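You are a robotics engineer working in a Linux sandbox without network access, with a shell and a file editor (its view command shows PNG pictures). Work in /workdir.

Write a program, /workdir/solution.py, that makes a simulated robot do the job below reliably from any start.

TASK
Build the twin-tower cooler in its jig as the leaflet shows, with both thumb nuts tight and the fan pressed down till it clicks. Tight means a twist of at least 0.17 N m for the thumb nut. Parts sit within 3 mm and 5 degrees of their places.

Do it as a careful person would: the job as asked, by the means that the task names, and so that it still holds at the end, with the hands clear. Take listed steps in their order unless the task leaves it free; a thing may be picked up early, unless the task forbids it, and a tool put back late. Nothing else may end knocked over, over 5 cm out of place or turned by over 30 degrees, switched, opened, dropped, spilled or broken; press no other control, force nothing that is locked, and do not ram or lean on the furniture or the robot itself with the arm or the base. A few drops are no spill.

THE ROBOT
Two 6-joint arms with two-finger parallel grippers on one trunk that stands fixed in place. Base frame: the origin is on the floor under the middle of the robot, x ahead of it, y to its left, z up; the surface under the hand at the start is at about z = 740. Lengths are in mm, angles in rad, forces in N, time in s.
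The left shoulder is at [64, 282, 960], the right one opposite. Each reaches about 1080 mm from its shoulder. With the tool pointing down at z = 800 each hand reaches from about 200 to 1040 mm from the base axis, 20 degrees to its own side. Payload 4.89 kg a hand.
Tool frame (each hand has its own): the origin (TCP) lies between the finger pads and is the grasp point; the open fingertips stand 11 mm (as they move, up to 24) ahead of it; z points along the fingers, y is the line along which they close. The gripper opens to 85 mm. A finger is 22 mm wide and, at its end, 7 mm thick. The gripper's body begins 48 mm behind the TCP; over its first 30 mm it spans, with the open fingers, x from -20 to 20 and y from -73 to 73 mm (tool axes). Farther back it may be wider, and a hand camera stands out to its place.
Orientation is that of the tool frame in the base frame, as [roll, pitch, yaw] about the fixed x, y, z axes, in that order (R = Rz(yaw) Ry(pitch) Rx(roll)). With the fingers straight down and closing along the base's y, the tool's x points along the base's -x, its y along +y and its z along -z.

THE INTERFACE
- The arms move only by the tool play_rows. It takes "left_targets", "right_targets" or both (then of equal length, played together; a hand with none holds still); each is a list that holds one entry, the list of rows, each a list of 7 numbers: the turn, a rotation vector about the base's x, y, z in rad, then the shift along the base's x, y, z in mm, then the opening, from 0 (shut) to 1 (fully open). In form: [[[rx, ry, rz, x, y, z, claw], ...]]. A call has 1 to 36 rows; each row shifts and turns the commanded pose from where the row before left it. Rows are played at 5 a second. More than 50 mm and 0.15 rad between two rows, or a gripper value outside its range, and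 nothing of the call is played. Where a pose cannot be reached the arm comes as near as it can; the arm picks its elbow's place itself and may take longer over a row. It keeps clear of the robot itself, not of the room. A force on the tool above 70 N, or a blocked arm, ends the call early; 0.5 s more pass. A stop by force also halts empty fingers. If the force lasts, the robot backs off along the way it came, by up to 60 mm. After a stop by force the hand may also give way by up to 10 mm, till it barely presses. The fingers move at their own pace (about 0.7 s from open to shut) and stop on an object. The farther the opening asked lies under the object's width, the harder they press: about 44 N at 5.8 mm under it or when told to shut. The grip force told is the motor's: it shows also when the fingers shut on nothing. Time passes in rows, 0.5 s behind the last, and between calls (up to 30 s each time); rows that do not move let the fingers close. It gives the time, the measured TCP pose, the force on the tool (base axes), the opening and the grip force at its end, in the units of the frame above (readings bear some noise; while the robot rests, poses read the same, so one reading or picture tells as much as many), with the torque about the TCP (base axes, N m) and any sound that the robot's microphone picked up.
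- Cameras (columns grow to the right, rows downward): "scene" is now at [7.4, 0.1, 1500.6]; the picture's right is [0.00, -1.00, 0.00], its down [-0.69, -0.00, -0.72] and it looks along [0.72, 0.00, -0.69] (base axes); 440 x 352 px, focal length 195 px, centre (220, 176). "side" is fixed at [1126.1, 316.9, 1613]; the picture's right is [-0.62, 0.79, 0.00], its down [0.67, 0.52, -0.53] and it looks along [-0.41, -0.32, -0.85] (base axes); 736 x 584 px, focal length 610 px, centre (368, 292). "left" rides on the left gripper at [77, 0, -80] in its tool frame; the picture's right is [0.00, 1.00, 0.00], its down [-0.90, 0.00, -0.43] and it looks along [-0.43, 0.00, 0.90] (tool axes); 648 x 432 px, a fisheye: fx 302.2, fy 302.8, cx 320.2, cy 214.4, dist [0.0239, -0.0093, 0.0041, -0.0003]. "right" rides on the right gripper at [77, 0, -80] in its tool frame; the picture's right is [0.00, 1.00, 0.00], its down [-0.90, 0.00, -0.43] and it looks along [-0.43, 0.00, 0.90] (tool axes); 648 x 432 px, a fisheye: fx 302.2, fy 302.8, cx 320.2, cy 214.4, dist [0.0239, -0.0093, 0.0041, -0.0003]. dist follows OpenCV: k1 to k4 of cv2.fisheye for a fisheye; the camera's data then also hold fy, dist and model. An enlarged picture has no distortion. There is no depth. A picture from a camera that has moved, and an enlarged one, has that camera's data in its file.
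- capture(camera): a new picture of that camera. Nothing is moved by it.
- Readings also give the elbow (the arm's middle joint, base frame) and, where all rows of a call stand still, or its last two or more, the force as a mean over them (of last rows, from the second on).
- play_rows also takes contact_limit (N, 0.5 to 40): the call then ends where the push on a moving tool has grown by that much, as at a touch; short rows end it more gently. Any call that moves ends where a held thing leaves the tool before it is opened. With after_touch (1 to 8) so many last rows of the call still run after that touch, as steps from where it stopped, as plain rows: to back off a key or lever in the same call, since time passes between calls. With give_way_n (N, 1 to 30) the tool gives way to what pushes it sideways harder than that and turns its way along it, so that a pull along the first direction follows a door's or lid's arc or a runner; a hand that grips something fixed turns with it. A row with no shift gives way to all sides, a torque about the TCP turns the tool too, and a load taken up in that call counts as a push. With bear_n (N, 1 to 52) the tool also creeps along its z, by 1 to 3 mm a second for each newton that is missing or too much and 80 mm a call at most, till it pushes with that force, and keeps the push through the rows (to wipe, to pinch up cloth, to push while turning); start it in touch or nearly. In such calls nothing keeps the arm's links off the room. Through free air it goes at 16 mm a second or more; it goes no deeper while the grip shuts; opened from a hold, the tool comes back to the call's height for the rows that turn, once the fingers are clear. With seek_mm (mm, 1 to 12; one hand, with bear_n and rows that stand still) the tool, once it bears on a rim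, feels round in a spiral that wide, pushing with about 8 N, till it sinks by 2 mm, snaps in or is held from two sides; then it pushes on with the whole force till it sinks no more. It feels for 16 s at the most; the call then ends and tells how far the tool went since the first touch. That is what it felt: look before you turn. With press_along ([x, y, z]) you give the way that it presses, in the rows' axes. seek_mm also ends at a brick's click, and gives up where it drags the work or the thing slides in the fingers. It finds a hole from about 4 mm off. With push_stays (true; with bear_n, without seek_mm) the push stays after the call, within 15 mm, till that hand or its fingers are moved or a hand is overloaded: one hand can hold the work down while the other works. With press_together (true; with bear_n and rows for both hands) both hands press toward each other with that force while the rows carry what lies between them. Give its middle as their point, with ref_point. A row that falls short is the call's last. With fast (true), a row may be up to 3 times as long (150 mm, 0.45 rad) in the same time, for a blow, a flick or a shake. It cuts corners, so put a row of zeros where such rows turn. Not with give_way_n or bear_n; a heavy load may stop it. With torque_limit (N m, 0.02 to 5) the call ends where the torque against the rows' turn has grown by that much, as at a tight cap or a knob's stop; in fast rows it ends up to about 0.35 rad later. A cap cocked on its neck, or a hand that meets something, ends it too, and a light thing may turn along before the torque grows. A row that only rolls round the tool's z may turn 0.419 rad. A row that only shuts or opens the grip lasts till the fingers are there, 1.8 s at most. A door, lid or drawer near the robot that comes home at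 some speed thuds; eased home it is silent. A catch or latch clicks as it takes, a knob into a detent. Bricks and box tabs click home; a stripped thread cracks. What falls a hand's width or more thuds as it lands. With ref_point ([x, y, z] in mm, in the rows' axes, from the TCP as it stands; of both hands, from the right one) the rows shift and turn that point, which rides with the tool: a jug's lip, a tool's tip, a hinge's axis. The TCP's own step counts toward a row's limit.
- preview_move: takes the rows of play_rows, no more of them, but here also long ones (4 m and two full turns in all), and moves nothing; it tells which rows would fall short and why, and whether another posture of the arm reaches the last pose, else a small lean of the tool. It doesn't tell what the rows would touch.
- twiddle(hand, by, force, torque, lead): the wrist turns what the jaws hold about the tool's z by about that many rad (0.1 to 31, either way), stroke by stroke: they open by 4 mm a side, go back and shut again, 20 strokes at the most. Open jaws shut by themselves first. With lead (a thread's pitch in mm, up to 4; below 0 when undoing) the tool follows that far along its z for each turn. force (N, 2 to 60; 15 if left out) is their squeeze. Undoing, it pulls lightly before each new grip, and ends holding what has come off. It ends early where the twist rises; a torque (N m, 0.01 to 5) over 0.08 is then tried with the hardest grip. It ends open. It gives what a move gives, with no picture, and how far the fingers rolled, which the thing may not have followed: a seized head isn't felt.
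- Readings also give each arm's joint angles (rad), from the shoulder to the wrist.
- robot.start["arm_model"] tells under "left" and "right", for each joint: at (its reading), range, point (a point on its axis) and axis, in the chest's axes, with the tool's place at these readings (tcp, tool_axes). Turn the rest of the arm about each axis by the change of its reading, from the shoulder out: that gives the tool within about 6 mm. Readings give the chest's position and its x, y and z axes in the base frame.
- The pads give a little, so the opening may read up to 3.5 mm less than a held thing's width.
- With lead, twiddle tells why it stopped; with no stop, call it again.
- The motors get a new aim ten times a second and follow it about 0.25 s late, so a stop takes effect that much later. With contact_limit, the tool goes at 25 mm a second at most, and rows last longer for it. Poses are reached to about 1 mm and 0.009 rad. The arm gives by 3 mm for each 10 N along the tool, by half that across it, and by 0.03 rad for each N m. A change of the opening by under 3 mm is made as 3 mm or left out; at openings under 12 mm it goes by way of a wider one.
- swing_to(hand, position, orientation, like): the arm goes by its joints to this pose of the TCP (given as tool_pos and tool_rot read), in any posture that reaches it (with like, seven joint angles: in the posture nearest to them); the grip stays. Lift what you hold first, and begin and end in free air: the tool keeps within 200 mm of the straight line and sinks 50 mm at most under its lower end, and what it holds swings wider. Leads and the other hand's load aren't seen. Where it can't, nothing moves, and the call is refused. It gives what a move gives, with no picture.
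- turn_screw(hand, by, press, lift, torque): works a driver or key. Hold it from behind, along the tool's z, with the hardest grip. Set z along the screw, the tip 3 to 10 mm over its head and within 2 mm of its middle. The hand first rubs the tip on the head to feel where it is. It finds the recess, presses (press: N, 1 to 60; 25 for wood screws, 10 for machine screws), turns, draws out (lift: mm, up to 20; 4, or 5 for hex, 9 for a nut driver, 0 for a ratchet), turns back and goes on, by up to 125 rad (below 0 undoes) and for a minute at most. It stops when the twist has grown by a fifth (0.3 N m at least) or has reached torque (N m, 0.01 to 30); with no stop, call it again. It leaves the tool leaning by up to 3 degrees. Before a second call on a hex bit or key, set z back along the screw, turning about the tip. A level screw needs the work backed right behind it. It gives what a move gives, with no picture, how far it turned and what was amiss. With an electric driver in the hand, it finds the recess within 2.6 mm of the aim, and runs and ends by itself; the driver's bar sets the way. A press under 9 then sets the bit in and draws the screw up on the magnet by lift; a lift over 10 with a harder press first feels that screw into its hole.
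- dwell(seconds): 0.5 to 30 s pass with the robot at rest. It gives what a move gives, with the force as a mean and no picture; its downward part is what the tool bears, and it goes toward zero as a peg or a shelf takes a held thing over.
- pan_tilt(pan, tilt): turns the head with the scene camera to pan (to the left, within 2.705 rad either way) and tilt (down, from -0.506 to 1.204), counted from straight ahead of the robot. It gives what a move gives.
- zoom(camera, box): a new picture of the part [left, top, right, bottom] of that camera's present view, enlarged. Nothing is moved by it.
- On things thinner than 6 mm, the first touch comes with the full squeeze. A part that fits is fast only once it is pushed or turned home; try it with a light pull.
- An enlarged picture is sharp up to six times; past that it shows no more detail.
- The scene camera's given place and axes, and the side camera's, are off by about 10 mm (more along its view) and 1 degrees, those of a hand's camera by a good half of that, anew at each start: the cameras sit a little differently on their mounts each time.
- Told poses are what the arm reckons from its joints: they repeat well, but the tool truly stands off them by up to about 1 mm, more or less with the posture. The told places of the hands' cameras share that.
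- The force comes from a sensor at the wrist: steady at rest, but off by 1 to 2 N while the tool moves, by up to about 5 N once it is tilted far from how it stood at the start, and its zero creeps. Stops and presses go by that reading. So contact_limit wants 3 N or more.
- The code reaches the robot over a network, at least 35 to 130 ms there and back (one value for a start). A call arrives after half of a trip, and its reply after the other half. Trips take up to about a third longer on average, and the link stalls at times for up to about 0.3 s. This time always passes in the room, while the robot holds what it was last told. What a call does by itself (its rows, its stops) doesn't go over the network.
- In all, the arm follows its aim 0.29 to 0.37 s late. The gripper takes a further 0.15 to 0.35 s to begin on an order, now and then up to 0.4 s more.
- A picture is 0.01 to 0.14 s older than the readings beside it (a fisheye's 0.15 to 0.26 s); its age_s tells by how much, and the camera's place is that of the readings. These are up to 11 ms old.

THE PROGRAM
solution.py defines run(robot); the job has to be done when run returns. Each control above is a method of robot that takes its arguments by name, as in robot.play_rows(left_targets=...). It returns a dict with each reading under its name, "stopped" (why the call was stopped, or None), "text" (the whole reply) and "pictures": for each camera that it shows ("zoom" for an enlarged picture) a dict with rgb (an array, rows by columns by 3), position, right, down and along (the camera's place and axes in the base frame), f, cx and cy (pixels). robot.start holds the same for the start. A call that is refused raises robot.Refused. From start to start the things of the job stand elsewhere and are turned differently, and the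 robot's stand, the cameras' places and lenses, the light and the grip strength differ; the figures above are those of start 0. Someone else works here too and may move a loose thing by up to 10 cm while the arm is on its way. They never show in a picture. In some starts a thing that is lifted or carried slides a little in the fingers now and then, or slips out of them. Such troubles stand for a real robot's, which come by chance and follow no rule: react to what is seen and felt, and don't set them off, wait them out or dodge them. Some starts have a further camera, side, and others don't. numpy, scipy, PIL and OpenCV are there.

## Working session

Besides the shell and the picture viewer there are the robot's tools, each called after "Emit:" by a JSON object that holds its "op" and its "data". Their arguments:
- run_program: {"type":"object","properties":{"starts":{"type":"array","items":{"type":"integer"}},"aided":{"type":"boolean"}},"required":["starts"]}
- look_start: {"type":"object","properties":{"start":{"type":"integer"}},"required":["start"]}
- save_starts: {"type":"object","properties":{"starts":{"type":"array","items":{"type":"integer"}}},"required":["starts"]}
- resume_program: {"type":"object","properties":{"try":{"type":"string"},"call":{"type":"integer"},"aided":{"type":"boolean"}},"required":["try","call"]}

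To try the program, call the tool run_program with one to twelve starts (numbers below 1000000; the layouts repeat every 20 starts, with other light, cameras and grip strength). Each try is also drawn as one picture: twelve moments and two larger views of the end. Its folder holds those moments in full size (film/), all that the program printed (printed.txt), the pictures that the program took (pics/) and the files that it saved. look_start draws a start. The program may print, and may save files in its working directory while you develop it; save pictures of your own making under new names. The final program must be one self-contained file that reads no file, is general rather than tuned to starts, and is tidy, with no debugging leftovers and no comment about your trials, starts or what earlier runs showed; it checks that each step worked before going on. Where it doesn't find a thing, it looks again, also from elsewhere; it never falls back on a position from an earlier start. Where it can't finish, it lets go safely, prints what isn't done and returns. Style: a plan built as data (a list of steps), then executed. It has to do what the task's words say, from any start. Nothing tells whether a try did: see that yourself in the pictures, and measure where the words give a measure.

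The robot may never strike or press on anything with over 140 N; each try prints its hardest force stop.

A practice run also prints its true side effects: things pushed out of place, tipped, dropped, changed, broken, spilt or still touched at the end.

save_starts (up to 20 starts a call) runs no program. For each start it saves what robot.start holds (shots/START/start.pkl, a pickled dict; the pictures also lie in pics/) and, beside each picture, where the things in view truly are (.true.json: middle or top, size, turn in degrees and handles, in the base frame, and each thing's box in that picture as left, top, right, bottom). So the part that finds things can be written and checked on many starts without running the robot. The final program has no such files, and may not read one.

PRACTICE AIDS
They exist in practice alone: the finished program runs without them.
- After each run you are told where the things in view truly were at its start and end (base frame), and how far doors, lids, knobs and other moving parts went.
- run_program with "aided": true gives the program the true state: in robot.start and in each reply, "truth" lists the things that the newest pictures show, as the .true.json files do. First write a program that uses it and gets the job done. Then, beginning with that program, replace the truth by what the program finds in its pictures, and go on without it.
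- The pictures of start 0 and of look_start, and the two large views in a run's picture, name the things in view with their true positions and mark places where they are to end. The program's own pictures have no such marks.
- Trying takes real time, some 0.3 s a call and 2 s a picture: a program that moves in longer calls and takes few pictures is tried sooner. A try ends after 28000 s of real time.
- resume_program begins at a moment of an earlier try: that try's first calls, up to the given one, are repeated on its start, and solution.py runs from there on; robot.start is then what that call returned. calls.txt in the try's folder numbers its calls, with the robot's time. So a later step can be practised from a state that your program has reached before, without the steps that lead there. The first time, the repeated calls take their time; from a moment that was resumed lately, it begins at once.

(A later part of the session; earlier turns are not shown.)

```bash
cd /workdir && cat src/c_vision.py src/e_arm.py
```

```text
# ---------------------------------------------------------------- pictures and edge fitting

first, second = operator.itemgetter(0), operator.itemgetter(1)


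def camera_pose(picture):
    axes = np.column_stack([picture[k] for k in ('right', 'down', 'along')])
    return frame(picture['position'], Rotation.from_matrix(axes).as_matrix())


def project(lens, pose, points):
    q = apply(inv(pose), points)
    xy = q[..., :2] / np.maximum(q[..., 2:], 1e-3)
    if lens.get('model') == 'fisheye':
        r = np.maximum(np.linalg.norm(xy, axis=-1, keepdims=True), 1e-9)
        a = np.arctan(r)
        xy = xy / r * a * np.polyval([*np.array(lens['dist'])[::-1], 1], a * a)
    return xy * [lens['f'], lens.get('fy', lens['f'])] + [lens['cx'] - 0.5, lens['cy'] - 0.5]


class View:
    """A picture from a hand. `told` is the camera's pose as given, `mount` the correction found for it."""

    def __init__(self, picture, mount, tool, fingers):
        self.picture, self.mount, self.tool, self.fingers = picture, mount, tool, fingers
        self.told = camera_pose(picture)
        rgb = cv2.GaussianBlur(np.asarray(picture['rgb'], np.float32), (0, 0), 0.7)
        r, g, b = np.moveaxis(np.log(rgb + 25), 2, 0)
        self.features = np.dstack([(r + 2 * g + b) / 4, 1.2 * (r - g), 0.8 * (b - g)])
        self.size = np.array(rgb.shape[1::-1])

    @property
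    def pose(self):
        return self.told @ self.mount

    def halved(self):
        lens = {key: self.picture[key] / 2 for key in ('f', 'cx', 'cy')}
        rgb = cv2.resize(np.asarray(self.picture['rgb']), None, fx=0.5, fy=0.5, interpolation=cv2.INTER_AREA)
        return View({**self.picture, **lens, 'rgb': rgb}, self.mount, self.tool, self.fingers)

    def project(self, points):
        return project(self.picture, self.pose, points)

    def on_level(self, image, corner, cell, shape):
        """An image of this view as it falls on a level grid of cells, with rows along x; zero outside the picture."""
        f, cx, cy = (self.picture[key] for key in ('f', 'cx', 'cy'))
        grid = np.array([(0, cell, 0, 0), (cell, 0, 0, 0), (*corner, 1)]).T
        warp = np.array([(f, 0, cx - 0.5), (0, f, cy - 0.5), (0, 0, 1)]) @ inv(self.pose)[:3] @ grid
        return cv2.warpPerspective(image, warp, shape[::-1], flags=cv2.INTER_LINEAR | cv2.WARP_INVERSE_MAP)

    def contains(self, uv, margin=3):
        return ((uv > margin) & (uv < self.size - 1 - margin)).all(-1)

    def clear(self, points, others=()):
        """Which points lie in the picture with nothing known in front of them."""
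        ok = self.contains(self.project(points))
        for shape, T in [(self.fingers, self.tool), *others]:
            back = inv(T)
            ok[ok] = ~shape.hides(apply(back, points[ok]), apply(back, self.pose[:3, 3]), 0.8)
        return ok


def sample(image, uv):
    uv = uv.astype(np.float32)
    return cv2.remap(image, uv[..., 0], uv[..., 1], cv2.INTER_LINEAR, borderMode=cv2.BORDER_REPLICATE)


class Edges:
    """The edges of a posed shape that one view should show, and the steps in the picture across each."""

    def __init__(self, shape, T, view, reach, others=()):
        eye = apply(inv(T), view.pose[:3, 3])
        sight = unit(eye - shape.at)
        front1, front2 = (shape.n1 * sight).sum(1) > 0, (shape.n2 * sight).sum(1) > 0
        shown = np.where(shape.crease, front1 | front2, front1 ^ front2)
        shown[shown] = ~shape.hides(shape.at[shown], eye, -0.12)
        shown[shown] = apply(T, shape.at[shown])[:, 2] > TABLE - 3
        self.whole = shape.weight[shown].sum()
        shown[shown] = view.clear(apply(T, shape.at[shown]), others)
        self.view, self.index = view, np.flatnonzero(shown)
        self.local = shape.at[shown]
        if not len(self.local):
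            return
        points = apply(T, self.local)
        self.uv = view.project(points)
        rate = np.stack([(view.project(points + 0.1 * e) - self.uv) / 0.1 for e in np.eye(3)], -1)
        along = np.einsum('nij,nj->ni', rate, shape.along[shown] @ T[:3, :3].T)
        self.across = unit(along[:, ::-1] * [1, -1])
        self.slope = np.einsum('ni,nij->nj', self.across, rate)
        self.scale = np.median(np.linalg.norm(self.slope, axis=1))
        self.weight = shape.weight[shown] * np.minimum(1, 1.3 * np.linalg.norm(along, axis=1) / self.scale)
        self.span = int(np.ceil(reach * self.scale)) + 3
        offsets = np.arange(-self.span - 1, self.span + 2)
        grid = self.uv[:, None] + offsets[None, :, None] * self.across[:, None]
        stride = np.clip(0.5 * self.scale, 0.8, 1.5)
        profile = np.mean([sample(view.features, grid + k * stride * unit(along)[:, None]) for k in (-2, -1, 0, 1, 2)], 0)
        self.steps = np.linalg.norm(profile[:, 2:] - profile[:, :-2], axis=2)
        low, mid, high = self.steps[:, :-2], self.steps[:, 1:-1], self.steps[:, 2:]
        place = offsets[2:-2] + 0.5 * (low - high) / np.minimum(low - 2 * mid + high, -1e-6)
        strength = np.where((mid > low) & (mid >= high), mid ** 2 / (mid ** 2 + 0.1 ** 2), 0)
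        best = np.argsort(-strength, 1)[:, :6]
        self.places = np.take_along_axis(place, best, 1)
        self.strengths = np.take_along_axis(strength, best, 1)

    def match(self, T, blur):
        """Miss (px) of each edge point from the steps near it, and how much that is to be trusted."""
        moved = ((self.view.project(apply(T, self.local)) - self.uv) * self.across).sum(1)
        misses = self.places - moved[:, None]
        sigma = np.hypot(blur * self.scale, 0.7)
        likely = self.strengths * np.exp(-0.5 * (misses / sigma) ** 2)
        total = likely.sum(1) + 1e-9
        return (likely * misses).sum(1) / total, total / (total + 0.15)

    def jacobian(self, T, pivot):
        points = apply(T, self.local)
        return np.hstack([self.slope, np.cross(points - pivot, self.slope)])


def nudged(T, step, pivot):
    return shift(*(pivot + step[:3])) @ turn(*step[3:]) @ shift(*-pivot) @ T


def fit(shape, T, views, free, reach=3.0, others=(), mount_free=None):
    """Pose at which the shape's edges best meet the pictures, with the share of them that is borne out.

    The columns of `free` are the motions allowed (shift and turn in base axes), each as large as it is
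    unsure. With `mount_free` the camera's correction, which the views share, is found along with it.
    """
    free = np.diag(free) if np.ndim(free) == 1 else free
    mount_free = np.zeros(6) if mount_free is None else np.asarray(mount_free)
    n = free.shape[1]
    gone = np.zeros(n + 6)
    sets = []
    for blur in (reach / 2, reach / 4, min(reach / 8, 0.3)):
        sets = [e for e in (Edges(shape, T, v, max(2.5 * blur, 1.0), others) for v in views) if len(e.local)]
        for sharpness in (1, 1, 0.8, 0.8, 0.6, 0.6):
            pivot = apply(T, shape.middle)
            lhs, rhs = np.eye(n + 6), -gone
            for e in sets:
                miss, trust = e.match(T, blur * sharpness)
                camera = e.view.pose
                by_camera = -e.jacobian(T, camera[:3, 3]) @ np.kron(np.eye(2), camera[:3, :3])
                J = np.hstack([e.jacobian(T, pivot) @ free, by_camera * mount_free])
                w = trust * e.weight / 4
                lhs, rhs = lhs + (J.T * w) @ J, rhs + (J.T * w) @ miss
            step = np.linalg.solve(lhs, rhs)
            gone += step
            T = nudged(T, free @ step[:n], pivot)
            if mount_free.any():
                change = step[n:] * mount_free
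                views[0].mount[:] = views[0].mount @ shift(*change[:3]) @ turn(*change[3:])
    seen = sum(e.weight.sum() for e in sets)
    if seen < 0.15 * sum(e.whole for e in sets) + 3:
        return T, 0.0
    return T, sum((e.match(T, 0.2)[1] * e.weight).sum() for e in sets) / seen


def scan(shape, T, view, span, about, others):
    """Of the poses within a span of T, in the axes of the pose `about`, a few whose edges meet the strongest steps."""
    edges = Edges(shape, T, view, 0, others)
    if not len(edges.local):
        return []
    lever = np.linalg.norm(apply(T, edges.local) - about[:3, 3], axis=1).mean()
    pitch = 1.25 / np.repeat([1, lever], 3)
    grid = np.array(list(itertools.product(*(np.arange(-n, n + 1) for n in np.round(span / pitch)))))
    moves = np.tile(np.eye(4), (len(grid), 1, 1))
    moves[:, :3, 3], moves[:, :3, :3] = (grid * pitch)[:, :3], Rotation.from_rotvec((grid * pitch)[:, 3:]).as_matrix()
    poses = about @ moves @ inv(about) @ T
    some = slice(None, None, 1 + len(edges.local) // 200)
    soft, across = cv2.GaussianBlur(view.features, (0, 0), 0.45 * edges.scale), 0.7 * edges.scale * edges.across[some]

    def score(batch):
        uv = view.project(edges.local[some] @ batch[:, :3, :3].transpose(0, 2, 1) + batch[:, None, :3, 3])
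        steps = ((sample(soft, uv + across) - sample(soft, uv - across)) ** 2).sum(2)
        return steps / (steps + 0.12 ** 2) @ edges.weight[some]

    scores, found = np.hstack([score(batch) for batch in np.array_split(poses, 1 + len(poses) // 500)]), []
    for _ in range(5):
        found.append(poses[scores.argmax()])
        scores[np.abs(grid - grid[scores.argmax()]).max(1) < 2] = 0
    return found


def locate(shape, T, view, slack, span, others=(), about=None):
    """Pose of a thing expected at T, and how well it is seen: within the slack, unless one within the span suits clearly better."""
    about = shift(*apply(T, shape.middle)) if about is None else about
    axes, span = np.kron(np.eye(2), about[:3, :3]), np.array(span, float)
    near, quality = fit(shape, T, [view], axes * slack, 2, others)
    fits = [fit(shape, U, [view], axes * np.maximum(slack, span / 6), 1.6, others) for U in scan(shape, T, view, span, about, others)]
    far, better = max(fits, key=second, default=(T, 0))
    return (far, better) if better > quality + 0.07 else (near, quality)


def evidence(shape, T, view, others):
    """How much more of a posed shape's edges is borne out by a picture than not."""
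    edges = Edges(shape, T, view, 1, others)
    return (edges.match(T, 0.3)[1] - 0.5) @ edges.weight if len(edges.local) else 0.0




# ---------------------------------------------------------------- the arms

class Setback(Exception):
    """A step did not go as it should."""


def stance(T):
    """A tool pose as six numbers: its turn away from pointing down, and its place."""
    return np.r_[turn_between(DOWN, T), T[:3, 3]]


def between(A, B, step=40.0):
    """Poses from A to B, one row apart, that never wind the wrist through a half turn."""
    a, b = stance(A), stance(B)
    count = int(max(1, np.ceil(distance(A, B) / step), np.ceil(np.linalg.norm((b - a)[:3]) / 0.14)))
    return [shift(*s[3:]) @ turn(*s[:3]) @ DOWN for s in np.linspace(a, b, count + 1)[1:]]


class Arm:
    """One arm with its gripper and camera; `readings` is shared by both arms."""

    def __init__(self, robot, readings, side):
        self.robot, self.readings, self.side = robot, readings, side
        self.sign = 1 if side == 'left' else -1
        self.shoulder = np.add(robot.start['chest position'], robot.start['arm_model'][side]['point'][0])
        self.home = shift(400, self.sign * 520, 1100) @ DOWN
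        self.lens, self.mount = robot.start['pictures'][side], np.eye(4)
        self.opening, self.offset = 85.0, np.zeros(3)
        self.eye = inv(self.pose) @ camera_pose(self.lens)

    def read(self, name):
        return np.array(self.readings[f'{self.side}_{name}'], float)

    @property
    def pose(self):
        return frame(self.read('tool_pos') - self.offset, Rotation.from_euler('xyz', self.read('tool_rot')).as_matrix())

    @property
    def width(self):
        return float(self.read('gripper_width'))

    def align(self, views):
        """Find the level offset of the tool's readings from the camera's, from pictures at several turns of the hand."""
        lhs = np.vstack([np.c_[view.tool[:3, :3], -np.eye(3, 2)] for view in views])
        self.offset[:2] += np.linalg.lstsq(lhs, np.hstack([(view.told - view.tool)[:3, 3] for view in views]), rcond=None)[0][3:]

    def wrist(self, T):
        """For tool poses: how far the elbow is stretched (mm; infinite out of range), and points along the wrist."""
        along = T[..., :3, 2]
        centre = T[..., :3, 3] - 242 * along
        dx, dy, _ = np.moveaxis(centre - self.shoulder, -1, 0)
        pan = np.arctan2(dy, dx) + self.sign * np.arcsin(134 / np.maximum(np.hypot(dx, dy), 134))
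        side = np.stack([-np.sin(pan), np.cos(pan), 0 * pan], -1)
        outward = unit(np.cross(along, side))
        first = centre - 100 * outward
        forearm = first + self.sign * 134 * side
        stretch = np.linalg.norm(forearm - self.shoulder, axis=-1)
        fine = (stretch > 230) & (np.abs((along * side).sum(-1)) < 0.9) & ((T[..., :3, 0] * outward).sum(-1) < 0.94)
        fine &= (np.einsum('...ij,ij', T[..., :3, :3], DOWN[:3, :3]) > -0.4) & (first[..., 2] > TABLE + 90)
        idle = np.linspace(self.shoulder[:2], self.home[:2, 3], 4) * (1, -1)
        fine &= np.linalg.norm(centre[..., None, :2] - idle, axis=-1).min(-1) > 290
        return np.where(fine, stretch, np.inf), np.stack([centre, first, (first + forearm) / 2, forearm], -2)

    def reaches(self, *poses):
        return self.wrist(np.array(poses))[0].max() < STRETCH

    def within_reach(self, T):
        """The pose, drawn toward the shoulder as far as is needed."""
        inward = unit((self.shoulder - T[:3, 3]) * (1, 1, 0))
        return next((U for U in (shift(*by * inward) @ T for by in range(0, 200, 10)) if self.reaches(U)), T)

    def call(self, control, **arguments):
        reply = getattr(self.robot, control)(**arguments)
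        self.readings.update(reply)
        return reply

    def row(self, spin=(0, 0, 0), way=(0, 0, 0)):
        return [*map(float, spin), *map(float, way), float(np.clip(self.opening / 85, 0, 1))]

    def rows(self, goals, step=40.0):
        poses = [self.pose]
        for goal in goals:
            poses += between(poses[-1], goal, step)
        return [self.row(turn_between(A, B), (B - A)[:3, 3]) for A, B in zip(poses, poses[1:])]

    def play(self, rows, **options):
        """Play rows; gives why they were stopped, or None."""
        for first in range(0, len(rows), 36):
            stopped = self.call('play_rows', **{f'{self.side}_targets': [rows[first:first + 36]]}, **options)['stopped']
            if stopped and 'left the tool' in stopped:
                raise Setback(f'a part slipped out of the {self.side} hand')
            if stopped:
                return stopped

    def go(self, *goals, step=40.0):
        stopped = self.play(self.rows(goals, step) + [self.row()] * 2)
        if not stopped and distance(self.pose, goals[-1]) > 2.5:
            stopped = self.play(self.rows(goals[-1:], 10) + [self.row()] * 2)
        if stopped or distance(self.pose, goals[-1]) > 8:
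            raise Setback(f'the {self.side} arm did not get there ({stopped})')

    def feel(self, *goals, step=5.0, limit=8.0):
        """Move gently, and stop at a touch."""
        return self.play(self.rows(goals, step), contact_limit=limit)

    def slide(self, level, near=1.0):
        """Move gently up or down to a level; after a touch go on from where the arm has given way, while that gains ground."""
        for _ in range(8):
            before = self.pose[2, 3]
            stopped = self.feel(raised(self.pose, level - before), step=3)
            if not stopped or abs(self.pose[2, 3] - level) < near or abs(self.pose[2, 3] - before) < 0.7:
                break

    def grip(self, opening):
        self.opening = opening
        self.play([self.row()])
        self.play([self.row()] * 2)

    def viewpoints(self, point, away, yaw):
        """Tool poses within reach from which the camera sees a point, the most upright first."""
        across = np.cross(unit((point - self.shoulder) * (1, 1, 0)), Z)
        for lean in np.arange(0, 0.9, 0.1):
            R = turn(*lean * across) @ turn(z=yaw) @ DOWN
            T = shift(*point) @ R @ shift(*-(self.eye[:3, 3] + away * unit(np.array([-0.15, 0, 1]))))
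            if self.reaches(T):
                yield T

    def zoom(self, box):
        picture = self.call('zoom', camera=self.side, box=[int(v) for v in box])['pictures']['zoom']
        return View(picture, self.mount, self.pose, jaws(round(self.width)))

    def look(self, points):
        """An enlarged picture of the place where these points are."""
        uv = project(self.lens, self.pose @ self.eye @ self.mount, points)
        size = np.array(self.lens['rgb'].shape[1::-1])
        half = np.minimum(np.maximum(np.ptp(uv, axis=0).max() / 2 + 20, 90), size / 2)
        middle = np.clip((uv.min(0) + uv.max(0)) / 2, half, size - half)
        return self.zoom([*(middle - half), *(middle + half)])
```

```bash
cd /workdir && cat src/f_plan.py; sed -n 1,240p src/g_job.py
```

```text
# ---------------------------------------------------------------- choosing grips

class Thing:
    def __init__(self, kind, pose):
        self.kind, self.pose = kind, pose


Grip = collections.namedtuple('Grip', 'arm pose width')
Move = collections.namedtuple('Move', 'grip goal final')


def opened(width):
    return min(85, width + 10)


@functools.lru_cache(None)
def grips(kind):
    """Tool poses in a thing's frame that pinch it, with their widths, how poor a hold each gives, and the hand's corners.

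    The pads come from a side of the thing or aslant, and their leading corner passes the pinched point by the bite.
    """
    found = []
    for (point, axis, width), side, slant, (bite, cost) in itertools.product(
            kind.pinches, np.arange(4) * np.pi / 2, np.arange(-4, 5) * np.pi / 12, ((12, 0), (8, 0.2), (5.3, 0.5), (3.3, 0.9))):
        along = turn(*(side + slant) * axis)[:3, :3] @ (X if axis[2] else -Z)
        sine, across = abs(np.sin(slant)), np.cross(axis, along)
        inset = min(11, 0.75 * bite / max(sine, 0.01))
        tip = point + (bite - inset * sine) / np.cos(slant) * along + np.sign(slant) * (11 - inset) * across
        T = frame(tip - fingertip(width) * along, np.column_stack([across, axis, along]))
        for T in (T, T @ turn(z=np.pi)):
            if clearance(jaws(width + 2), T, [(kind.shape, np.eye(4))], 1) > 0.3 and clearance(WRIST, T, [(kind.shape, np.eye(4))], 3) >= 3:
                hand = np.vstack([jaws(width).points, jaws(opened(width)).points, WRIST.points])
                found.append((T, width, cost + sine + (11 - inset) / 8, apply(T, hand)))
    return [np.array(column) for column in zip(*found)]


def room(arm, T, width, obstacles, far):
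    """Least gap between a posed hand, with its wrist, and the table or the obstacles."""
    far = min(far, apply(T, jaws(width).points)[:, 2].min() - TABLE + 0.5, apply(T, WRIST.points)[:, 2].min() - TABLE - 5)
    far = clearance(WRIST, T, obstacles, clearance(jaws(width), T, obstacles, far))
    links = arm.wrist(T)[1]
    return min([far, *(shape.gap(apply(inv(U), links), 100) - 65 for shape, U in obstacles)])


def grip_room(grip, kind, T, obstacles):
    """Least gap, up to 6 mm, as the hand comes to a thing or leaves it, with it or without."""
    tool, wide, gap = T @ grip.pose, opened(grip.width), 6.0
    for back in (0, 20, 45):
        gap = room(grip.arm, drawn_back(tool, back), wide, obstacles, gap)
        if gap < 1 or clearance(jaws(wide), drawn_back(tool, back), [(kind.shape, T)], 1) < 0.3:
            return 0.0
    for up in (0, 25, 60):
        gap = room(grip.arm, raised(tool, up), grip.width, obstacles, gap) if gap >= 1 else gap
    return gap


def strain(arm, tools, lift):
    """How awkward tool poses are for an arm that must also draw back and rise from them; infinite out of reach."""
    stretch = np.max([arm.wrist(T)[0] for T in (tools, drawn_back(tools, 60), raised(tools, lift))], 0)
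    tilt = np.arccos(np.clip(-tools[..., 2, 2], -1, 1))
    twist = 1 + tools[..., 0, 0]
    cost = (tilt / 0.3) ** 2 + 0.25 * twist + np.maximum(np.minimum(stretch, 900) - 700, 0) / 100
    return np.where((stretch < STRETCH) & (tilt < 1.6), cost, np.inf)


def next_move(arms, part, goals, stops, obstacles, lift, tried):
    """First move of the best way to bring a part to one of the goals, by way of stops on the table if need be."""
    poses, widths, costs, hands = grips(part.kind)
    options = [Grip(arm, T, width) for arm in arms for T, width in zip(poses, widths)]
    places = np.array([part.pose, *goals, *stops])
    ends = slice(1, 1 + len(goals))
    lifts = [60] + [lift] * len(goals) + [60] * len(stops)
    cost = np.full((len(places), len(arms), len(poses)), np.inf)
    for row, T, up in zip(cost, places, lifts):
        clear = (hands @ T[2, :3]).min(1) + T[2, 3] > TABLE
        row[:, clear] = [strain(arm, T @ poses[clear], up) + costs[clear] / 2 for arm in arms]
    for tool in tried:
        off = inv(tool) @ part.pose @ poses
        cost[0] += 3 * ((np.linalg.norm(off[:, :3, 3], axis=1) < 20) & (np.trace(off, axis1=1, axis2=2) > 3.9))
    cost = cost.reshape(len(places), -1)
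    mix = np.sqrt(np.arange(2, 18)).reshape(4, 4)
    tags = np.array([np.hstack([(T @ poses * mix).sum((1, 2)) + widths + arm.sign for arm in arms]) for T in places])
    cost[ends] *= 2
    toll = 4 + 0.5 * (((places @ np.r_[part.kind.shape.middle, 1])[:, 2] - TABLE) / 15) ** 2
    toll[ends] = 0
    toll += 0.01 * np.arange(len(places))
    checked = np.zeros(cost.shape, bool)
    for _ in range(1500):
        best, ways = np.where(np.arange(len(places)) == 0, 0, np.inf), [[] for _ in places]
        for _ in range(4 if len(stops) else 1):
            onward = best[:, None] + cost
            onward[ends] = np.inf
            total = onward.min(0) + cost + toll[:, None]
            sources, held, before = onward.argmin(0), total.argmin(1), list(ways)
            for n in np.flatnonzero(total.min(1) < best):
                best[n], ways[n] = total[n, held[n]], before[sources[held[n]]] + [(sources[held[n]], held[n]), (n, held[n])]
        end = 1 + best[ends].argmin()
        if not np.isfinite(best[end]):
            return None
        if all(checked[key] for key in ways[end]):
            n, g = ways[end][1]
            return Move(options[g], places[n], n == end)
        for n, g in ways[end]:
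            if not checked[n, g]:
                gap, same = grip_room(options[g], part.kind, places[n], obstacles), np.abs(tags - tags[n, g]) < 1e-6
                cost[same] += 1.5 * (1 - gap / 6) ** 2 if gap >= 1 else np.inf
                checked |= same




def best_push(arms, part, merits, obstacles, tried):
    """The arm and the first and last pose of its shut fingers for a push that takes a part to a better cell, or None."""
    shape, pushes = part.kind.shape, []
    points, middle = apply(part.pose, shape.at), apply(part.pose, shape.middle)
    for yaw in np.arange(24) * np.pi / 12:
        way = turn(z=yaw)[:3, 0]
        rub = min(clearance(shape, shift(*by * way + 3 * Z) @ part.pose, obstacles, 0) for by in range(8, 81, 8))
        behind = middle + (((points - middle) @ way).min() - 16) * way
        for height, spin, (roll, pitch) in itertools.product(
                np.arange(points[:, 2].min() + 3, points[:, 2].max() - 3, 5), np.arange(4) * np.pi / 2, ((0, 0), (0, -0.5), (0.5, 0), (-0.5, 0))):
            start = shift(*behind[:2], height) @ turn(z=yaw) @ turn(roll, pitch) @ turn(z=spin) @ DOWN @ shift(z=-fingertip(0))
            end = shift(*90 * way) @ start
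            cost = -merits[cell_of(middle + 80 * way)] - 10 * rub + (height - TABLE) / 2 + 30 * any(distance(start, T) < 20 for T in tried)
            pushes += [(cost + strain(arm, np.array([start, end]), 60).max(), arm, start, end) for arm in arms]
    for cost, arm, start, end in sorted(pushes, key=first):
        way = [raised(start, 40), raised(start, 20), start, *between(start, end, 10)]
        if (np.isfinite(cost) and clearance(jaws(0), start, [(shape, part.pose)], 3) >= 3 and clearance(jaws(0), way[5], [(shape, part.pose)], 1) < 0
                and all(room(arm, T, 0, obstacles, 2) >= 2 for T in way)):
            return arm, start, end
# ---------------------------------------------------------------- the job

@dataclasses.dataclass(eq=False)
class Step:
    """An action on a part whose place in the jig is `seat`. It comes in from `entry` above, and may stay `proud`."""
    action: object
    kind: Kind
    seat: np.ndarray
    entry: float = 0
    proud: float = 0


@dataclasses.dataclass
class Load:
    """A part in the fingers, and its pose in the tool frame."""
    part: Thing
    grip: Grip
    held: np.ndarray


STROKE = 0.415
HOVER = 18
SURE, LIKELY, POSSIBLE = 0.5, 0.44, 0.35
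JIG_SLACK = np.array([1, 1, 0.3, 0.001, 0.001, 0.003])


class Job:
    """What is known of the bench, and the actions that the plan is made of."""

    def __init__(self, robot):
        readings = dict(robot.start)
        self.arms = [Arm(robot, readings, side) for side in HANDS]
        self.arm, self.load = self.arms[0], None
        self.jig, self.assembly, self.built = None, JIG.shape, []
        self.fixtures, self.parts, self.bare = [], [], None
        self.handled, self.tried, self.clicked = None, [], False

    # -------- knowing where things are

    def obstacles(self, *but):
        things = [(t.kind.shape, t.pose) for t in self.fixtures + self.parts if t not in but]
        return things if self.jig is None else [(self.assembly, self.jig), *things]

    def sweep(self, stands):
        """Pictures of the table from above, half by each hand."""
        views = []
        for arm in self.arms:
            self.use(arm)
            arm.opening = 85
            for x, y, z, pitch in stands:
                self.travel(shift(x, arm.sign * y, z) @ turn(y=pitch) @ DOWN)
                views.append(arm.zoom([170, 0, 470, 300]))
        return views

    def circle(self, middle, points):
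        """Close pictures of some points from three sides."""
        views = []
        for away, yaw in ((300, 1.3), (240, 0), (300, -1.3)):
            tool = next((T for T in self.arm.viewpoints(middle, away, yaw) if room(self.arm, T, 85, self.obstacles(), 25) >= 25), None)
            if tool is not None:
                self.travel(tool)
                views.append(self.arm.look(points))
        return views

    def calibrate(self, views):
        """Find the jig and, from views all round it, how each camera sits on its hand."""
        guesses = Search(views).guesses(JIG, 0)
        if not guesses:
            raise Setback('the jig is not to be seen')
        found = []
        for arm in self.arms[::-1]:
            self.use(arm)
            jig = guesses[0]
            views += self.circle(jig[:3, 3] + (0, 0, 20), apply(jig, 1.1 * JIG.shape.points))
            own = [view for view in views if view.mount is arm.mount]
            arm.align(own)
            for reach in (14, 6, 6, 2):
                jig, quality = fit(JIG.shape, jig, own, [8, 8, 0, 0, 0, 0.1], reach, mount_free=[5, 5, 9, 0.01, 0.01, 0.01])
            if quality < 0.45:
                raise Setback('the jig is not seen clearly')
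            found.append(jig)
        self.jig = found[-1]

    def take_stock(self, views, before):
        """Find the fixtures and the loose parts where they were before, or at first in their usual rest, and else anyhow.

        Gives the places that deserve a closer look, and whether all parts are seen for sure.
        """
        steps = [step for step in PLAN if step.action is Job.mount and step not in self.built]
        missing = collections.Counter([LEAFLET, HOLDER, REST, *(step.kind for step in steps)])
        search, found, doubts, sure = Search(views, [(self.assembly, self.jig)]), [], [], 0

        def slots(kind):
            return [t.pose @ shift(0, y, 8) for t in found for y in (-44, -22, 22, 44) if (t.kind, kind) == (HOLDER, PIPE)]

        def as_expected(kind):
            hints = [t.pose for t in before if t.kind is kind] if before else slots(kind)
            return search.at_hints(kind, hints) if before or hints else search.at_rest(kind)

        def anyhow(kind):
            seats = [self.jig @ raised(step.seat, up) for step in steps if step.kind is kind for up in np.arange(0, step.entry, 12)]
            return search.anyhow(kind, seats + slots(kind)) if kind.pinches else search.at_rest(kind)

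        for way, least in ((as_expected, SURE), (anyhow, LIKELY)):
            for kind in (kind for kind in (LEAFLET, HOLDER, PIPE, FAN, REST, COVER, PACK, CLAMP, BASE, NUT) if missing[kind]):
                enough = least if kind.pinches else least - 0.12
                for score, T in search.best(kind, way(kind), missing[kind], enough):
                    if kind.pinches and way is anyhow and score > POSSIBLE:
                        doubts.append(apply(T, kind.shape.middle))
                    if score > enough:
                        found.append(Thing(kind, T))
                        missing[kind] -= 1
                        sure += bool(kind.pinches) and score > SURE
        self.fixtures, self.parts = [t for t in found if not t.kind.pinches], [t for t in found if t.kind.pinches]
        self.bare = search.bare() * search.mat
        return doubts, sure == len(steps)

    def survey(self):
        """Look the table over; look closer at what lies unexpectedly, and again from elsewhere while a part is in doubt."""
        views = self.sweep([(520, 400, 1100, 0), (830, 400, 1100, -0.2), (830, 130, 1100, -0.2), (520, 130, 1100, 0)])
        if self.jig is None:
            self.calibrate(views)
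        before, seen, swept = [t for t in self.fixtures + self.parts if t is not self.handled], [], False
        for _ in range(5):
            doubts, sure = self.take_stock(views, before)
            doubts = [place for place in doubts if all(np.linalg.norm(place - other) > 50 for other in seen)]
            if not sure and not swept:
                views += self.sweep([(640, 520, 1060, 0), (700, 270, 1040, 0), (680, 0, 1040, 0), (440, 200, 1040, 0)])
                doubts, swept = [*doubts, self.jig[:3, 3] + (0, 0, 60)], True
            if not doubts:
                break
            for place in doubts:
                self.use(self.arms[int(place[1] < 0)])
                views += self.circle(place, place + corners((-85, 85), (-85, 85), (-20, 50)))
            seen += doubts

    def merits(self, part, obstacles):
        """For each cell of the table, how good a place it is for a part, and how much room the part has to spare there."""
        spare = spare_room(np.pad(self.bare[1:-1, 1:-1], 1), obstacles) - part.kind.shape.radius
        return np.minimum(spare, 50) - 0.12 * np.linalg.norm(MAT - (self.jig[:2, 3] - (120, 0)), axis=2), spare

    def stops(self, part, rests, obstacles):
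        """Poses on free parts of the mat in which a part can be set down."""
        (merit, spare), poses = self.merits(part, obstacles), []
        merit[(spare < 8) | (MAT[..., 0] > 900)] = -np.inf
        for _ in range(6):
            cell = np.unravel_index(merit.argmax(), merit.shape)
            if np.isfinite(merit[cell]):
                poses += [shift(*MAT[cell], TABLE) @ turn(z=yaw) @ shift(*-apply(rest, part.kind.shape.middle)[:2]) @ rest
                          for rest in rests for yaw in np.arange(12) * np.pi / 6]
            merit[np.linalg.norm(MAT - MAT[cell], axis=2) < 120] = -np.inf
        return poses

    # -------- moving about

    def use(self, arm):
        """Go on with this arm; the other waits aside."""
        for other in self.arms:
            if other is not arm and distance(other.pose, other.home) > 20:
                self.arm = other
                self.travel(other.home)
        self.arm = arm

    def travel(self, goal):
        """Rise as far as is needed to pass over everything, go across, and come down to the goal."""
        arm, start = self.arm, self.arm.pose
        obstacles = self.obstacles(self.load and self.load.part)
        moving = [(jaws(round(arm.width)), np.eye(4)), (WRIST, np.eye(4))]
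        if self.load:
            moving += [(self.load.part.kind.shape, shift(z=slid) @ self.load.held) for slid in (0, 12)]

        def free(T):
            return room(arm, T, round(arm.width), obstacles, 15) >= 15 and all(
                apply(T @ U, shape.points)[:, 2].min() > TABLE + 55 and clearance(shape, T @ U, obstacles, 15) >= 15 for shape, U in moving)

        for level in np.arange(min(start[2, 3], goal[2, 3]), 1160, 15):
            ends = [raised(T, max(0, level - T[2, 3])) for T in (start, goal)]
            way = [arm.within_reach(T) for T in [ends[0], *between(*ends, 35)]]
            if all(free(T) for T in way):
                return arm.go(*way, goal)
        raise Setback('there is no free way')

    # -------- handling parts

    def pick(self, part, grip):
        """Look at a part closely and lift it; False if it lies otherwise than was thought, so that the grip does not suit."""
        arm, shape, others = grip.arm, part.kind.shape, self.obstacles(part)
        self.handled = part
        self.tried.append(part.pose @ grip.pose)
        self.use(arm)
        arm.opening = opened(grip.width)
        self.travel(drawn_back(part.pose @ grip.pose, 60))
        view = arm.look(apply(part.pose, shape.middle + 1.2 * (shape.points - shape.middle)))
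        lean = 0 if part.kind.lies_level(part.pose) else 0.02
        T, quality = locate(shape, part.pose, view, [2, 2, 0.3, lean, lean, 0.03], [10, 10, 0, 0, 0, 0.15], others)
        if quality < 0.45:
            raise Setback(f'the {part.kind.name} is not where it was')
        part.pose = max([T, *(T @ twin for twin in part.kind.twins)], key=lambda U: evidence(shape, U, view, others) + 3 * (U is T))
        tool = T @ grip.pose
        if part.pose is not T:
            return False
        arm.go(drawn_back(tool, 45))
        arm.feel(tool)
        if distance(arm.pose, tool) > 3:
            raise Setback(f'the fingers met something on their way to the {part.kind.name}')
        arm.grip(max(0, grip.width - 8))
        if not -4.5 < arm.width - grip.width < 2.5:
            raise Setback(f'the fingers missed the {part.kind.name}')
        off = inv(arm.pose) @ tool
        self.load = Load(part, grip, shift(off[0, 3], 0, off[2, 3]) @ turn(y=off[0, 2]) @ inv(grip.pose))
        lift = next((up for up in range(15, 120, 10) if clearance(shape, raised(T, up), others, 5) >= 5), 120)
        if arm.feel(raised(arm.pose, lift), limit=15):
            raise Setback(f'the {part.kind.name} did not come free')
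        return True

    def line_up(self, goal, entry, on_jig):
        """Bring the load over its goal, going by pictures that show both; gives the tool's pose at the goal, or None."""
        arm, load, kind = self.arm, self.load, self.load.part.kind
        jig, seat = self.jig, inv(self.jig) @ goal
        self.travel(raised(goal @ inv(load.held), entry + HOVER))
        for _ in range(3):
            tool = arm.pose
            view = arm.look(np.vstack([apply(tool @ load.held, kind.shape.points), apply(goal, 1.3 * kind.shape.points)]))
            T, quality = locate(kind.shape, tool @ load.held, view, [0.4, 0.3, 0.2, 0.003, 0.003, 0.005], [12, 0, 18, 0, 0.3, 0],
                                [(self.assembly, jig)], tool)
            if quality < 0.4:
                return None
            if on_jig:
                jig = fit(self.assembly, jig, [view], JIG_SLACK, 3, [(kind.shape, T)])[0]
            load.held, goal = inv(tool) @ T, jig @ seat
            over, grip = raised(goal @ inv(load.held), entry + HOVER), load.grip._replace(pose=inv(load.held))
            if distance(over, tool) < 3 and angle_between(over, tool) < 0.04:
                return goal @ grip.pose
            if not arm.reaches(over) or not grip_room(grip, kind, goal, self.obstacles(load.part)):
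                return None
            arm.go(raised(over, 4), over)

    def let_go(self):
        self.arm.grip(opened(self.load.grip.width))
        self.load = None
```

```bash
cd /workdir && sed -n 241,470p src/g_job.py; diff src_020/d_search.py src/d_search.py | head -150
```

```text
        self.arm.go(drawn_back(self.arm.pose, 45), step=15)

    def set_down(self, goal):
        tool = self.line_up(goal, 12, False)
        self.arm.feel(raised(goal @ self.load.grip.pose if tool is None else tool, -3), step=3, limit=4)
        self.load.part.pose = goal
        self.let_go()

    def insert(self, step, goal):
        """Lower the load into its seat; where it meets something early, lift it and try a little to the side."""
        arm = self.arm
        for aside in ((0, 0), (0, 0), (1.2, 0), (-1.2, 0), (0, 1.2), (0, -1.2)):
            tool = self.line_up(goal, step.entry, True)
            if tool is None:
                raise Setback(f'the {step.kind.name} does not sit right in the fingers')
            arm.go(shift(*aside, step.entry + 12) @ tool)
            arm.slide(tool[2, 3] - 2, step.proud + 3)
            self.check_hold()
            if arm.pose[2, 3] - tool[2, 3] < step.proud + 3.2:
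                self.load.part.pose = goal
                return self.let_go()
            arm.slide(tool[2, 3] + step.entry + HOVER)
        raise Setback(f'the {step.kind.name} does not go in')

    def check_hold(self):
        if self.arm.width < self.load.grip.width - 5:
            raise Setback(f'the {self.load.part.kind.name} slipped out of the fingers')

    def choose(self, step, spares):
        """The part to handle next and its move toward the seat; no move for a part that must first go to a free place."""
        def plan(part, *ignored):
            seats = [self.jig @ step.seat @ A for A in part.kind.alike]
            stops = self.stops(part, part.kind.rests, self.obstacles(part))
            return next_move(self.arms, part, seats, stops, self.obstacles(*ignored), step.entry + 25, self.tried)

        for part in spares:
            move = plan(part, part)
            if move:
                return part, move
        part = spares[0]
        move = plan(part, *self.parts)
        for other in self.parts if move else ():
            if other is not part and min(grip_room(move.grip, part.kind, T, [(other.kind.shape, other.pose)]) for T in (part.pose, move.goal)) < 1:
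                return other, None
        return part, move

    def set_aside(self, part):
        """Bring a part to a free place: into a steady pose, or else as it lies, or else by pushing it."""
        steady = [rest for rest in part.kind.rests if rest[2, 2] < 0.5 or part.kind is not FAN]
        for rests in (steady, [part.kind.levelled(frame(rot=part.pose[:3, :3]))]):
            move = next_move(self.arms, part, self.stops(part, rests, self.obstacles()), [], self.obstacles(part), 60, self.tried)
            if move:
                if self.pick(part, move.grip):
                    self.set_down(move.goal)
                    if rests is not steady:
                        self.survey()
                return
        self.shove(part)
        self.survey()

    def shove(self, part):
        """Push a part with the shut fingers toward more room."""
        others = self.obstacles(part)
        push = best_push(self.arms, part, self.merits(part, others)[0], others, self.tried)
        if push is None:
            raise Setback(f'the {part.kind.name} can be neither gripped nor pushed')
        arm, start, end = push
        self.handled = part
        self.tried.append(start)
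        self.use(arm)
        arm.opening = 0
        self.travel(raised(start, 50))
        if not arm.feel(start):
            arm.feel(end, limit=12)
        arm.feel(shift(*unit((start - end)[:3, 3]) * 6) @ arm.pose, raised(arm.pose, 50), limit=15)

    def seated(self, step, T, proud):
        """Whether a part in this pose sits in the seat of a step."""
        off = min((inv(self.jig @ step.seat) @ T @ A for A in step.kind.alike), key=lambda U: angle_between(U, np.eye(4)))
        return (np.hypot(*off[:2, 3]) < 2.5 + 2.5 * (proud > 0 and step.kind is FAN) and -2.5 < off[2, 3] < proud + 2.5
                and angle_between(off, np.eye(4)) < 0.07 + np.pi / 24 * (step.kind is NUT))

    def inspect(self, step, T):
        """The pose that a part near its seat is seen in, or None."""
        shape, rest = step.kind.shape, joined([(JIG.shape, np.eye(4)), *((s.kind.shape, s.seat) for s in self.built if s.seat is not step.seat)])
        view = self.arm.look(apply(T, shape.middle + 1.5 * (shape.points - shape.middle)))
        jig = fit(rest, self.jig, [view], JIG_SLACK, 3, [(shape, T)])[0]
        T, quality = locate(shape, jig @ inv(self.jig) @ T, view, [0.7, 0.7, 0.4, 0.005, 0.005, 0.02], [5, 5, 12, 0, 0, 0], [(rest, jig)])
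        return self.jig @ inv(jig) @ T if quality > 0.35 else None

    def recover(self):
        """Put back what is held, take the hand clear, and look the table over afresh."""
        arm = self.arm
        if self.load and arm.width > self.load.grip.width - 5:
            origin = self.load.part.pose @ inv(self.load.held)
            if distance(arm.pose, origin) > 20:
                self.travel(raised(origin, 50))
            arm.feel(raised(origin, -2), step=3, limit=5)
            self.let_go()
        self.load = None
        arm.grip(opened(arm.width) if arm.read('grasp_force') > 5 else arm.opening)
        if arm.pose[2, 3] < TABLE + 220:
            arm.feel(drawn_back(arm.pose, 40), limit=20)

    # -------- the actions

    def mount(self, step):
        """Bring a part of the step's kind into its seat."""
        for _ in range(10):
            strays = [p for p in self.parts if clearance(p.kind.shape, p.pose, [(JIG_ROOM, self.jig)], 1) < 0]
            spares = [p for p in strays if p.kind is step.kind] or [p for p in self.parts if p.kind is step.kind]
            spares.sort(key=lambda p: distance(p.pose, self.jig @ step.seat))
            if not spares:
                raise Setback(f'no {step.kind.name} is to be seen')
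            if self.seated(step, spares[0].pose, step.proud):
                self.parts.remove(spares[0])
                self.built.append(step)
                self.assembly = joined([(JIG.shape, np.eye(4)), *((s.kind.shape, s.seat) for s in self.built)])
                return
            strays = [p for p in strays if p is not spares[0]]
            part, move = (strays[0], None) if strays else self.choose(step, spares)
            if move is None:
                self.set_aside(part)
                continue
            if not self.pick(part, move.grip):
                continue
            if not move.final:
                self.set_down(move.goal)
                continue
            self.insert(step, move.goal)
            T = self.inspect(step, raised(move.goal, max(0, step.proud - 1.5)))
            if T is None or not self.seated(step, T, step.proud):
                raise Setback(f'the {step.kind.name} is not seen in its seat')
            part.pose = T
        raise Setback(f'the {step.kind.name} does not get to its seat')

    def over(self, point, width, yaws):
        """Take the better arm above a point of the assembly; gives the tool's pose with the fingertips there."""
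        tools = np.array([self.jig @ shift(*point) @ turn(z=yaw) @ DOWN @ shift(z=-fingertip(width)) for yaw in yaws])
        costs = np.array([strain(arm, tools, 70) + 0.3 * (arm is not self.arm) for arm in self.arms])
        arm, tool = np.unravel_index(costs.argmin(), costs.shape)
        if not np.isfinite(costs.min()):
            raise Setback('the jig is out of reach')
        self.use(self.arms[arm])
        self.arm.opening = width
        self.travel(raised(tools[tool], 45))
        view = self.arm.look(apply(self.jig, self.assembly.points))
        return fit(self.assembly, self.jig, [view], JIG_SLACK, 3)[0] @ inv(self.jig) @ tools[tool]

    def straddle(self, step):
        """Lower the open fingers round a nut, turned back for a stroke that passes clear of the pipes."""
        tool = self.over(apply(step.seat, (0, 0, 13)), 34, (STROKE, STROKE + np.pi))
        self.arm.go(raised(tool, 25))
        self.arm.feel(tool, step=3)
        if distance(self.arm.pose, tool) > 2.5:
            raise Setback('the fingers do not get round the thumb nut')
        return tool

    def run_down(self, step):
        """Turn a nut down its stud until it bears."""
        self.straddle(step)
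        arm, rows = self.arm, []
        for arm.opening, way in ((16, -1), (34, 1)) * 4:
            rows += [arm.row(), *[arm.row((0, 0, way * STROKE))] * 2, arm.row()]
        bears = any(arm.play(rows, torque_limit=0.1) for _ in range(16))
        arm.grip(34)
        arm.go(raised(arm.pose, 45), step=15)
        T = self.inspect(step, self.jig @ step.seat)
        if not bears or T is None or not self.seated(step, T, 0):
            raise Setback('the thumb nut has not run down')

    def tighten(self, step):
        tool, arm = self.straddle(step), self.arm
        for _ in range(6):
            tight = 'torque asked' in str(arm.call('twiddle', hand=arm.side, by=0.8, lead=1.0, torque=0.26)['stopped'])
            arm.grip(34)
            if tight:
                return arm.go(raised(arm.pose, 45), step=15)
            arm.go(tool)
        raise Setback('the thumb nut does not get tight')

    def press(self, step):
        """Push the fan down by its tab until it clicks."""
        tool, arm = self.over(apply(step.seat, (0, 0, 105.6)), 0, (0, np.pi)), self.arm
        arm.go(raised(tool, 14))
        arm.feel(raised(tool, -2), step=2, limit=5)
        self.clicked |= any('snap' in str(arm.call('play_rows', **{f'{arm.side}_targets': [[arm.row()] * 10]}, bear_n=force).get('heard'))
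                            for force in (15, 30, 42, 52))
        arm.go(raised(tool, 45), step=15)
        T = self.inspect(step, self.jig @ step.seat)
        if not self.clicked or T is None or not self.seated(step, T, 0):
            raise Setback('the fan has not clicked home')


NUT_SEATS = [shift(0, y, 30) for y in (33, -33)]
FAN_SEAT = shift(z=30)
PLAN = [
    Step(Job.mount, BASE, shift(z=10), entry=16),
    *(Step(Job.mount, PIPE, shift(0, y, 15.5), entry=47) for y in (-11, 11)),
    Step(Job.mount, CLAMP, shift(z=20), entry=28),
    *(step for seat in NUT_SEATS for step in (Step(Job.mount, NUT, seat, entry=18, proud=7.5), Step(Job.run_down, NUT, seat))),
    *(Step(Job.tighten, NUT, seat) for seat in NUT_SEATS),
    *(Step(Job.mount, PACK, shift(x, 0, z), entry=131 - z) for z in (54, 84) for x in (46, -46)),
    *(Step(Job.mount, COVER, shift(x, 0, 114), entry=17) for x in (46, -46)),
    Step(Job.mount, FAN, FAN_SEAT, entry=82, proud=3.5),
    Step(Job.press, FAN, FAN_SEAT),
]


def run(robot):
    job, done, setbacks, informed = Job(robot), 0, 0, False
    while done < len(PLAN) and setbacks < 6:
        try:
            if not informed:
                job.recover()
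                job.survey()
                informed = True
            PLAN[done].action(job, PLAN[done])
            done, setbacks = done + 1, 0
        except (Setback, robot.Refused) as setback:
            print(f'Setback: {setback}')
            setbacks, informed = setbacks + 1, False
    try:
        job.recover()
        job.use(None)
    except (Setback, robot.Refused) as setback:
        print(f'The hands could not be parked: {setback}')
    left = dict.fromkeys(f'{step.action.__name__.replace("_", " ")} {step.kind.name}' for step in PLAN[done:])
    print('Not done: ' + ', '.join(left) if left else 'The cooler is built.')
7a8,9
> VOXEL = CELL * np.array([1, 1, 2])
> FARTHEST = 1060
86a89,138
> def filling(kind, spaces, spins, places):
>     """For many poses: how well the thing fills, and no more than fills, the spaces that have its colours."""
>     points, space, weights = probes(kind)
>     cells = ((points @ spins.as_matrix().transpose(0, 2, 1) + places[:, None] - (*MAT[0, 0], TABLE)) / VOXEL).round().astype(int)
>     inside = cells.clip(0, np.array(spaces.shape[1:]) - 1)
>     return (spaces[(space, *np.moveaxis(inside, 2, 0))] * (inside == cells).all(2)) @ weights
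> 
> 
> def meeting(shape, some, view, steps, spins, places):
>     """For many poses: how well some of a shape's edge points run along the steps in a view."""
>     at, axes, eyes = shape.at[some], spins.as_matrix().transpose(0, 2, 1), spins.inv().apply(view.pose[:3, 3] - places)
>     front1, front2 = (eyes @ n[some].T > (at * n[some]).sum(1) for n in (shape.n1, shape.n2))
>     shown = np.where(shape.crease[some], front1 | front2, front1 ^ front2)
>     uv, onward = (view.project(points @ axes + places[:, None]) for points in (at, at + shape.along[some]))
>     along = ((onward - uv) @ (1, 1j)) ** 2
>     return -((sample(steps, uv) @ (1, -1j) * along).real / (np.abs(along) + 1e-3) * shown).sum(1) / (shown.sum(1) + 3)
> 
> 
> def climb(kind, seeds, spaces, grains, count=1200, most=6):
>     """The best few of many random poses through the seed points, after each has climbed toward colours and edges."""
>     shape, (points, _, weights), random = kind.shape, probes(kind), np.random.default_rng(len(seeds))
>     odds = shape.weight * (0.15 + shape.crease)
>     some = random.choice(len(odds), 70, p=odds / odds.sum())
>     spins = Rotation.from_quat(random.normal(size=(count, 4)))
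>     places = random.choice(seeds, count) - spins.apply(random.choice(points[weights > 0], count))
>     for blur in (4, 2.5, 1.2):
>         soft = [(view, cv2.GaussianBlur(steps, (0, 0), blur * scale) * np.float32(np.hypot(1, 0.8 * blur * scale))) for view, scale, steps in grains]
>         soft = [(view, steps / np.maximum(1, np.linalg.norm(steps, axis=2, keepdims=True) / 0.8)) for view, steps in soft]
> 
>         def score(*poses):
>             return filling(kind, spaces, *poses) + 2 * sum(meeting(shape, some, *each, *poses) / len(soft) for each in soft)
> 
>         scores = score(spins, places)
>         for stride in blur * np.geomspace(3, 0.8, 45):
>             spun = Rotation.from_rotvec(random.normal(size=places.shape) * stride / shape.radius) * spins
>             pivots = random.choice(points, len(places))
>             moved = places + spins.apply(pivots) - spun.apply(pivots) + random.normal(size=places.shape) * stride / 3
>             new = score(spun, moved)
>             better = (new > scores)[:, None]
>             spins = Rotation.from_quat(np.where(better, spun.as_quat(), spins.as_quat()))
>             places, scores = np.where(better, moved, places), np.maximum(scores, new)
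>         keep = np.argsort(-scores)[:len(scores) * 2 // 3]
>         spins, places = spins[keep], places[keep]
>     found = []
>     for T in map(frame, places, spins.as_matrix()):
>         if len(found) < most and not any(kind.same(T, U, 10, 0.3) for U in found):
>             found.append(T)
>     return found
> 
> 
122a175,176
>         if shape is LEAFLET.shape:
>             self.mat[(spare_room(self.mat, [(BEHIND_LEAFLET, T)]) == 0) | (MAT[..., 0] > FARTHEST)] = 0
146c200
<         yaws = np.arange(0, 360 / len(kind.alike) if T[2, 2] > 0.99 else 360, 10)
---
>         yaws = np.arange(0, 360 / kind.turns if T[2, 2] > 0.99 else 360, 10)
159,186c213,233
<     def tumbles(self, kind, most=10):
<         """Rough poses, any way up and at any height, in which the thing best fills the space that has its colours."""
<         layers = [self.from_above(kind.colours, height, 3)[0] for height in np.arange(0, 150, 2 * CELL)]
<         around = self.mat * (spare_room(np.ones_like(self.mat), self.known) < 1.5 * kind.shape.radius)
<         spaces = np.array([[layer[c] ** 2 * around for layer in layers] for c in kind.colours]).transpose(0, 2, 3, 1)
<         spaces = np.pad(np.float32([*spaces, spaces.max(0)]), ((0, 0), (1, 1), (1, 1), (1, 1)))
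<         origin, cell = np.r_[MAT[0, 0], TABLE] - CELL * np.array([1, 1, 2]), CELL * np.array([1, 1, 2])
<         points, space, weights = probes(kind)
<         seeds = np.argwhere(spaces[-1] > 0.5 * ndimage.minimum_filter(spaces[-1], (2, 2, 1)).max())
<         if not len(seeds):
<             return []
< 
<         def score(spins, places):
<             cells = ((points @ spins.as_matrix().transpose(0, 2, 1) + places[:, None] - origin) / cell).round().astype(int)
<             return spaces[(space, *np.moveaxis(cells.clip(0, np.array(spaces.shape[1:]) - 1), 2, 0))] @ weights
< 
<         random, count = np.random.default_rng(len(self.views)), 3000
<         spins = Rotation.from_quat(random.normal(size=(count, 4)))
<         places = origin + cell * random.choice(seeds, count) - spins.apply(random.choice(points[weights > 0], count))
<         scores = score(spins, places)
<         for stride in np.geomspace(12, 1, 200):
<             spun = Rotation.from_rotvec(random.normal(size=(count, 3)) * stride / kind.shape.radius) * spins
<             pivots = random.choice(points, count)
<             moved = places + spins.apply(pivots) - spun.apply(pivots) + random.normal(size=(count, 3)) * stride / 3
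<             new = score(spun, moved)
<             better = new > scores
<             spins = Rotation.from_quat(np.where(better[:, None], spun.as_quat(), spins.as_quat()))
<             places, scores = np.where(better[:, None], moved, places), np.maximum(scores, new)
---
>     def tumbles(self, kind):
>         """Rough poses, any way up, where the thing's colours crowd most: at the first known thing, and at two others."""
>         layers = [self.from_above(kind.colours, height, 3)[0] for height in np.arange(0, 150, VOXEL[2])]
>         spaces = np.array([[layer[c] ** 2 * self.mat for layer in layers] for c in kind.colours]).transpose(0, 2, 3, 1)
>         spaces, radius = np.concatenate([spaces, spaces.max(0, keepdims=True)]), kind.shape.radius
>         crowd = cv2.GaussianBlur(spaces[-1].max(2), (0, 0), radius / 2 / CELL)
>         others = [thing for thing in self.known[1:] if thing[0] is not LEAFLET.shape]
>         for supports in (self.known[:1], others, others):
>             peak = np.unravel_index((crowd * (spare_room(np.ones_like(self.mat), supports) < radius)).argmax(), crowd.shape)
>             near = np.linalg.norm(MAT - MAT[peak], axis=2) < 1.3 * radius
>             crowd[near] = 0
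>             space = spaces[-1] * near[..., None]
>             seeds = np.argwhere(space > 0.5 * ndimage.minimum_filter(space, (2, 2, 1)).max()) * VOXEL + (*MAT[0, 0], TABLE)
>             if len(seeds):
>                 yield from climb(kind, seeds, spaces, self.grains(kind, np.median(seeds, 0)))
> 
>     def grains(self, kind, place):
>         """For the sharpest views of a place: the view, its pixels to a millimetre, and its steps near the thing's colours.
> 
>         A step is a pair of numbers, up to 1 long, that points at twice its angle in the picture.
>         """
188,192c235,241
<         for i in np.argsort(-scores)[:count // 3]:
<             T = frame(places[i], spins[i].as_matrix())
<             if len(found) < most and not any(kind.same(T, U, 10, 0.3) for U in found):
<                 found.append(T)
<         return found
---
>         for view, like in zip(self.views, self.like):
>             if view.clear(place + corners((-25, 25), (-25, 25), 0), [(s, T) for s, T in self.known if s is LEAFLET.shape]).all():
>                 step = (cv2.Sobel(view.features, -1, 1, 0) + 1j * cv2.Sobel(view.features, -1, 0, 1)) / 4
>                 square = (step * step).sum(2)
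>                 square *= cv2.dilate(np.max([like[c] for c in kind.colours], 0), np.ones((5, 5))) / (np.abs(square) + 0.15 ** 2)
>                 found.append((view, view.picture['f'] / np.linalg.norm(view.pose[:3, 3] - place), np.dstack([square.real, square.imag])))
>         return sorted(found, key=second)[-5:]
228c277
<             if self.colour_share(kind.shape, T) > 0.4:
---
>             if self.colour_share(kind.shape, T) > 0.3:
234c283
<             if self.colour_share(kind.shape, T) > 0.4:
---
>             if self.colour_share(kind.shape, T) > 0.33:
243c292
<         starts = [raised(T, 8) for _, T in level] + [T for T in hints + self.tumbles(kind) if self.colour_share(kind.shape, T) > 0.4]
---
>         starts = [raised(T, 8) for _, T in level] + [T for T in [*hints, *self.tumbles(kind)] if self.colour_share(kind.shape, T) > 0.3]
248c297
<         """The best poses of up to so many things of a kind, and whether each is sure; the sure ones then count as known."""
---
>         """The scores and poses of up to so many things of a kind; those that score enough then count as known."""
251,253c300,301
<             score, T = max(((quality * self.colour_share(kind.shape, T), T) for quality, T in pool), key=first)
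<             if score > least / 2:
<                 yield score > least, T
---
>             score, T = max(((quality * np.sqrt(self.colour_share(kind.shape, T)), T) for quality, T in pool), key=first)
>             yield score, T
```

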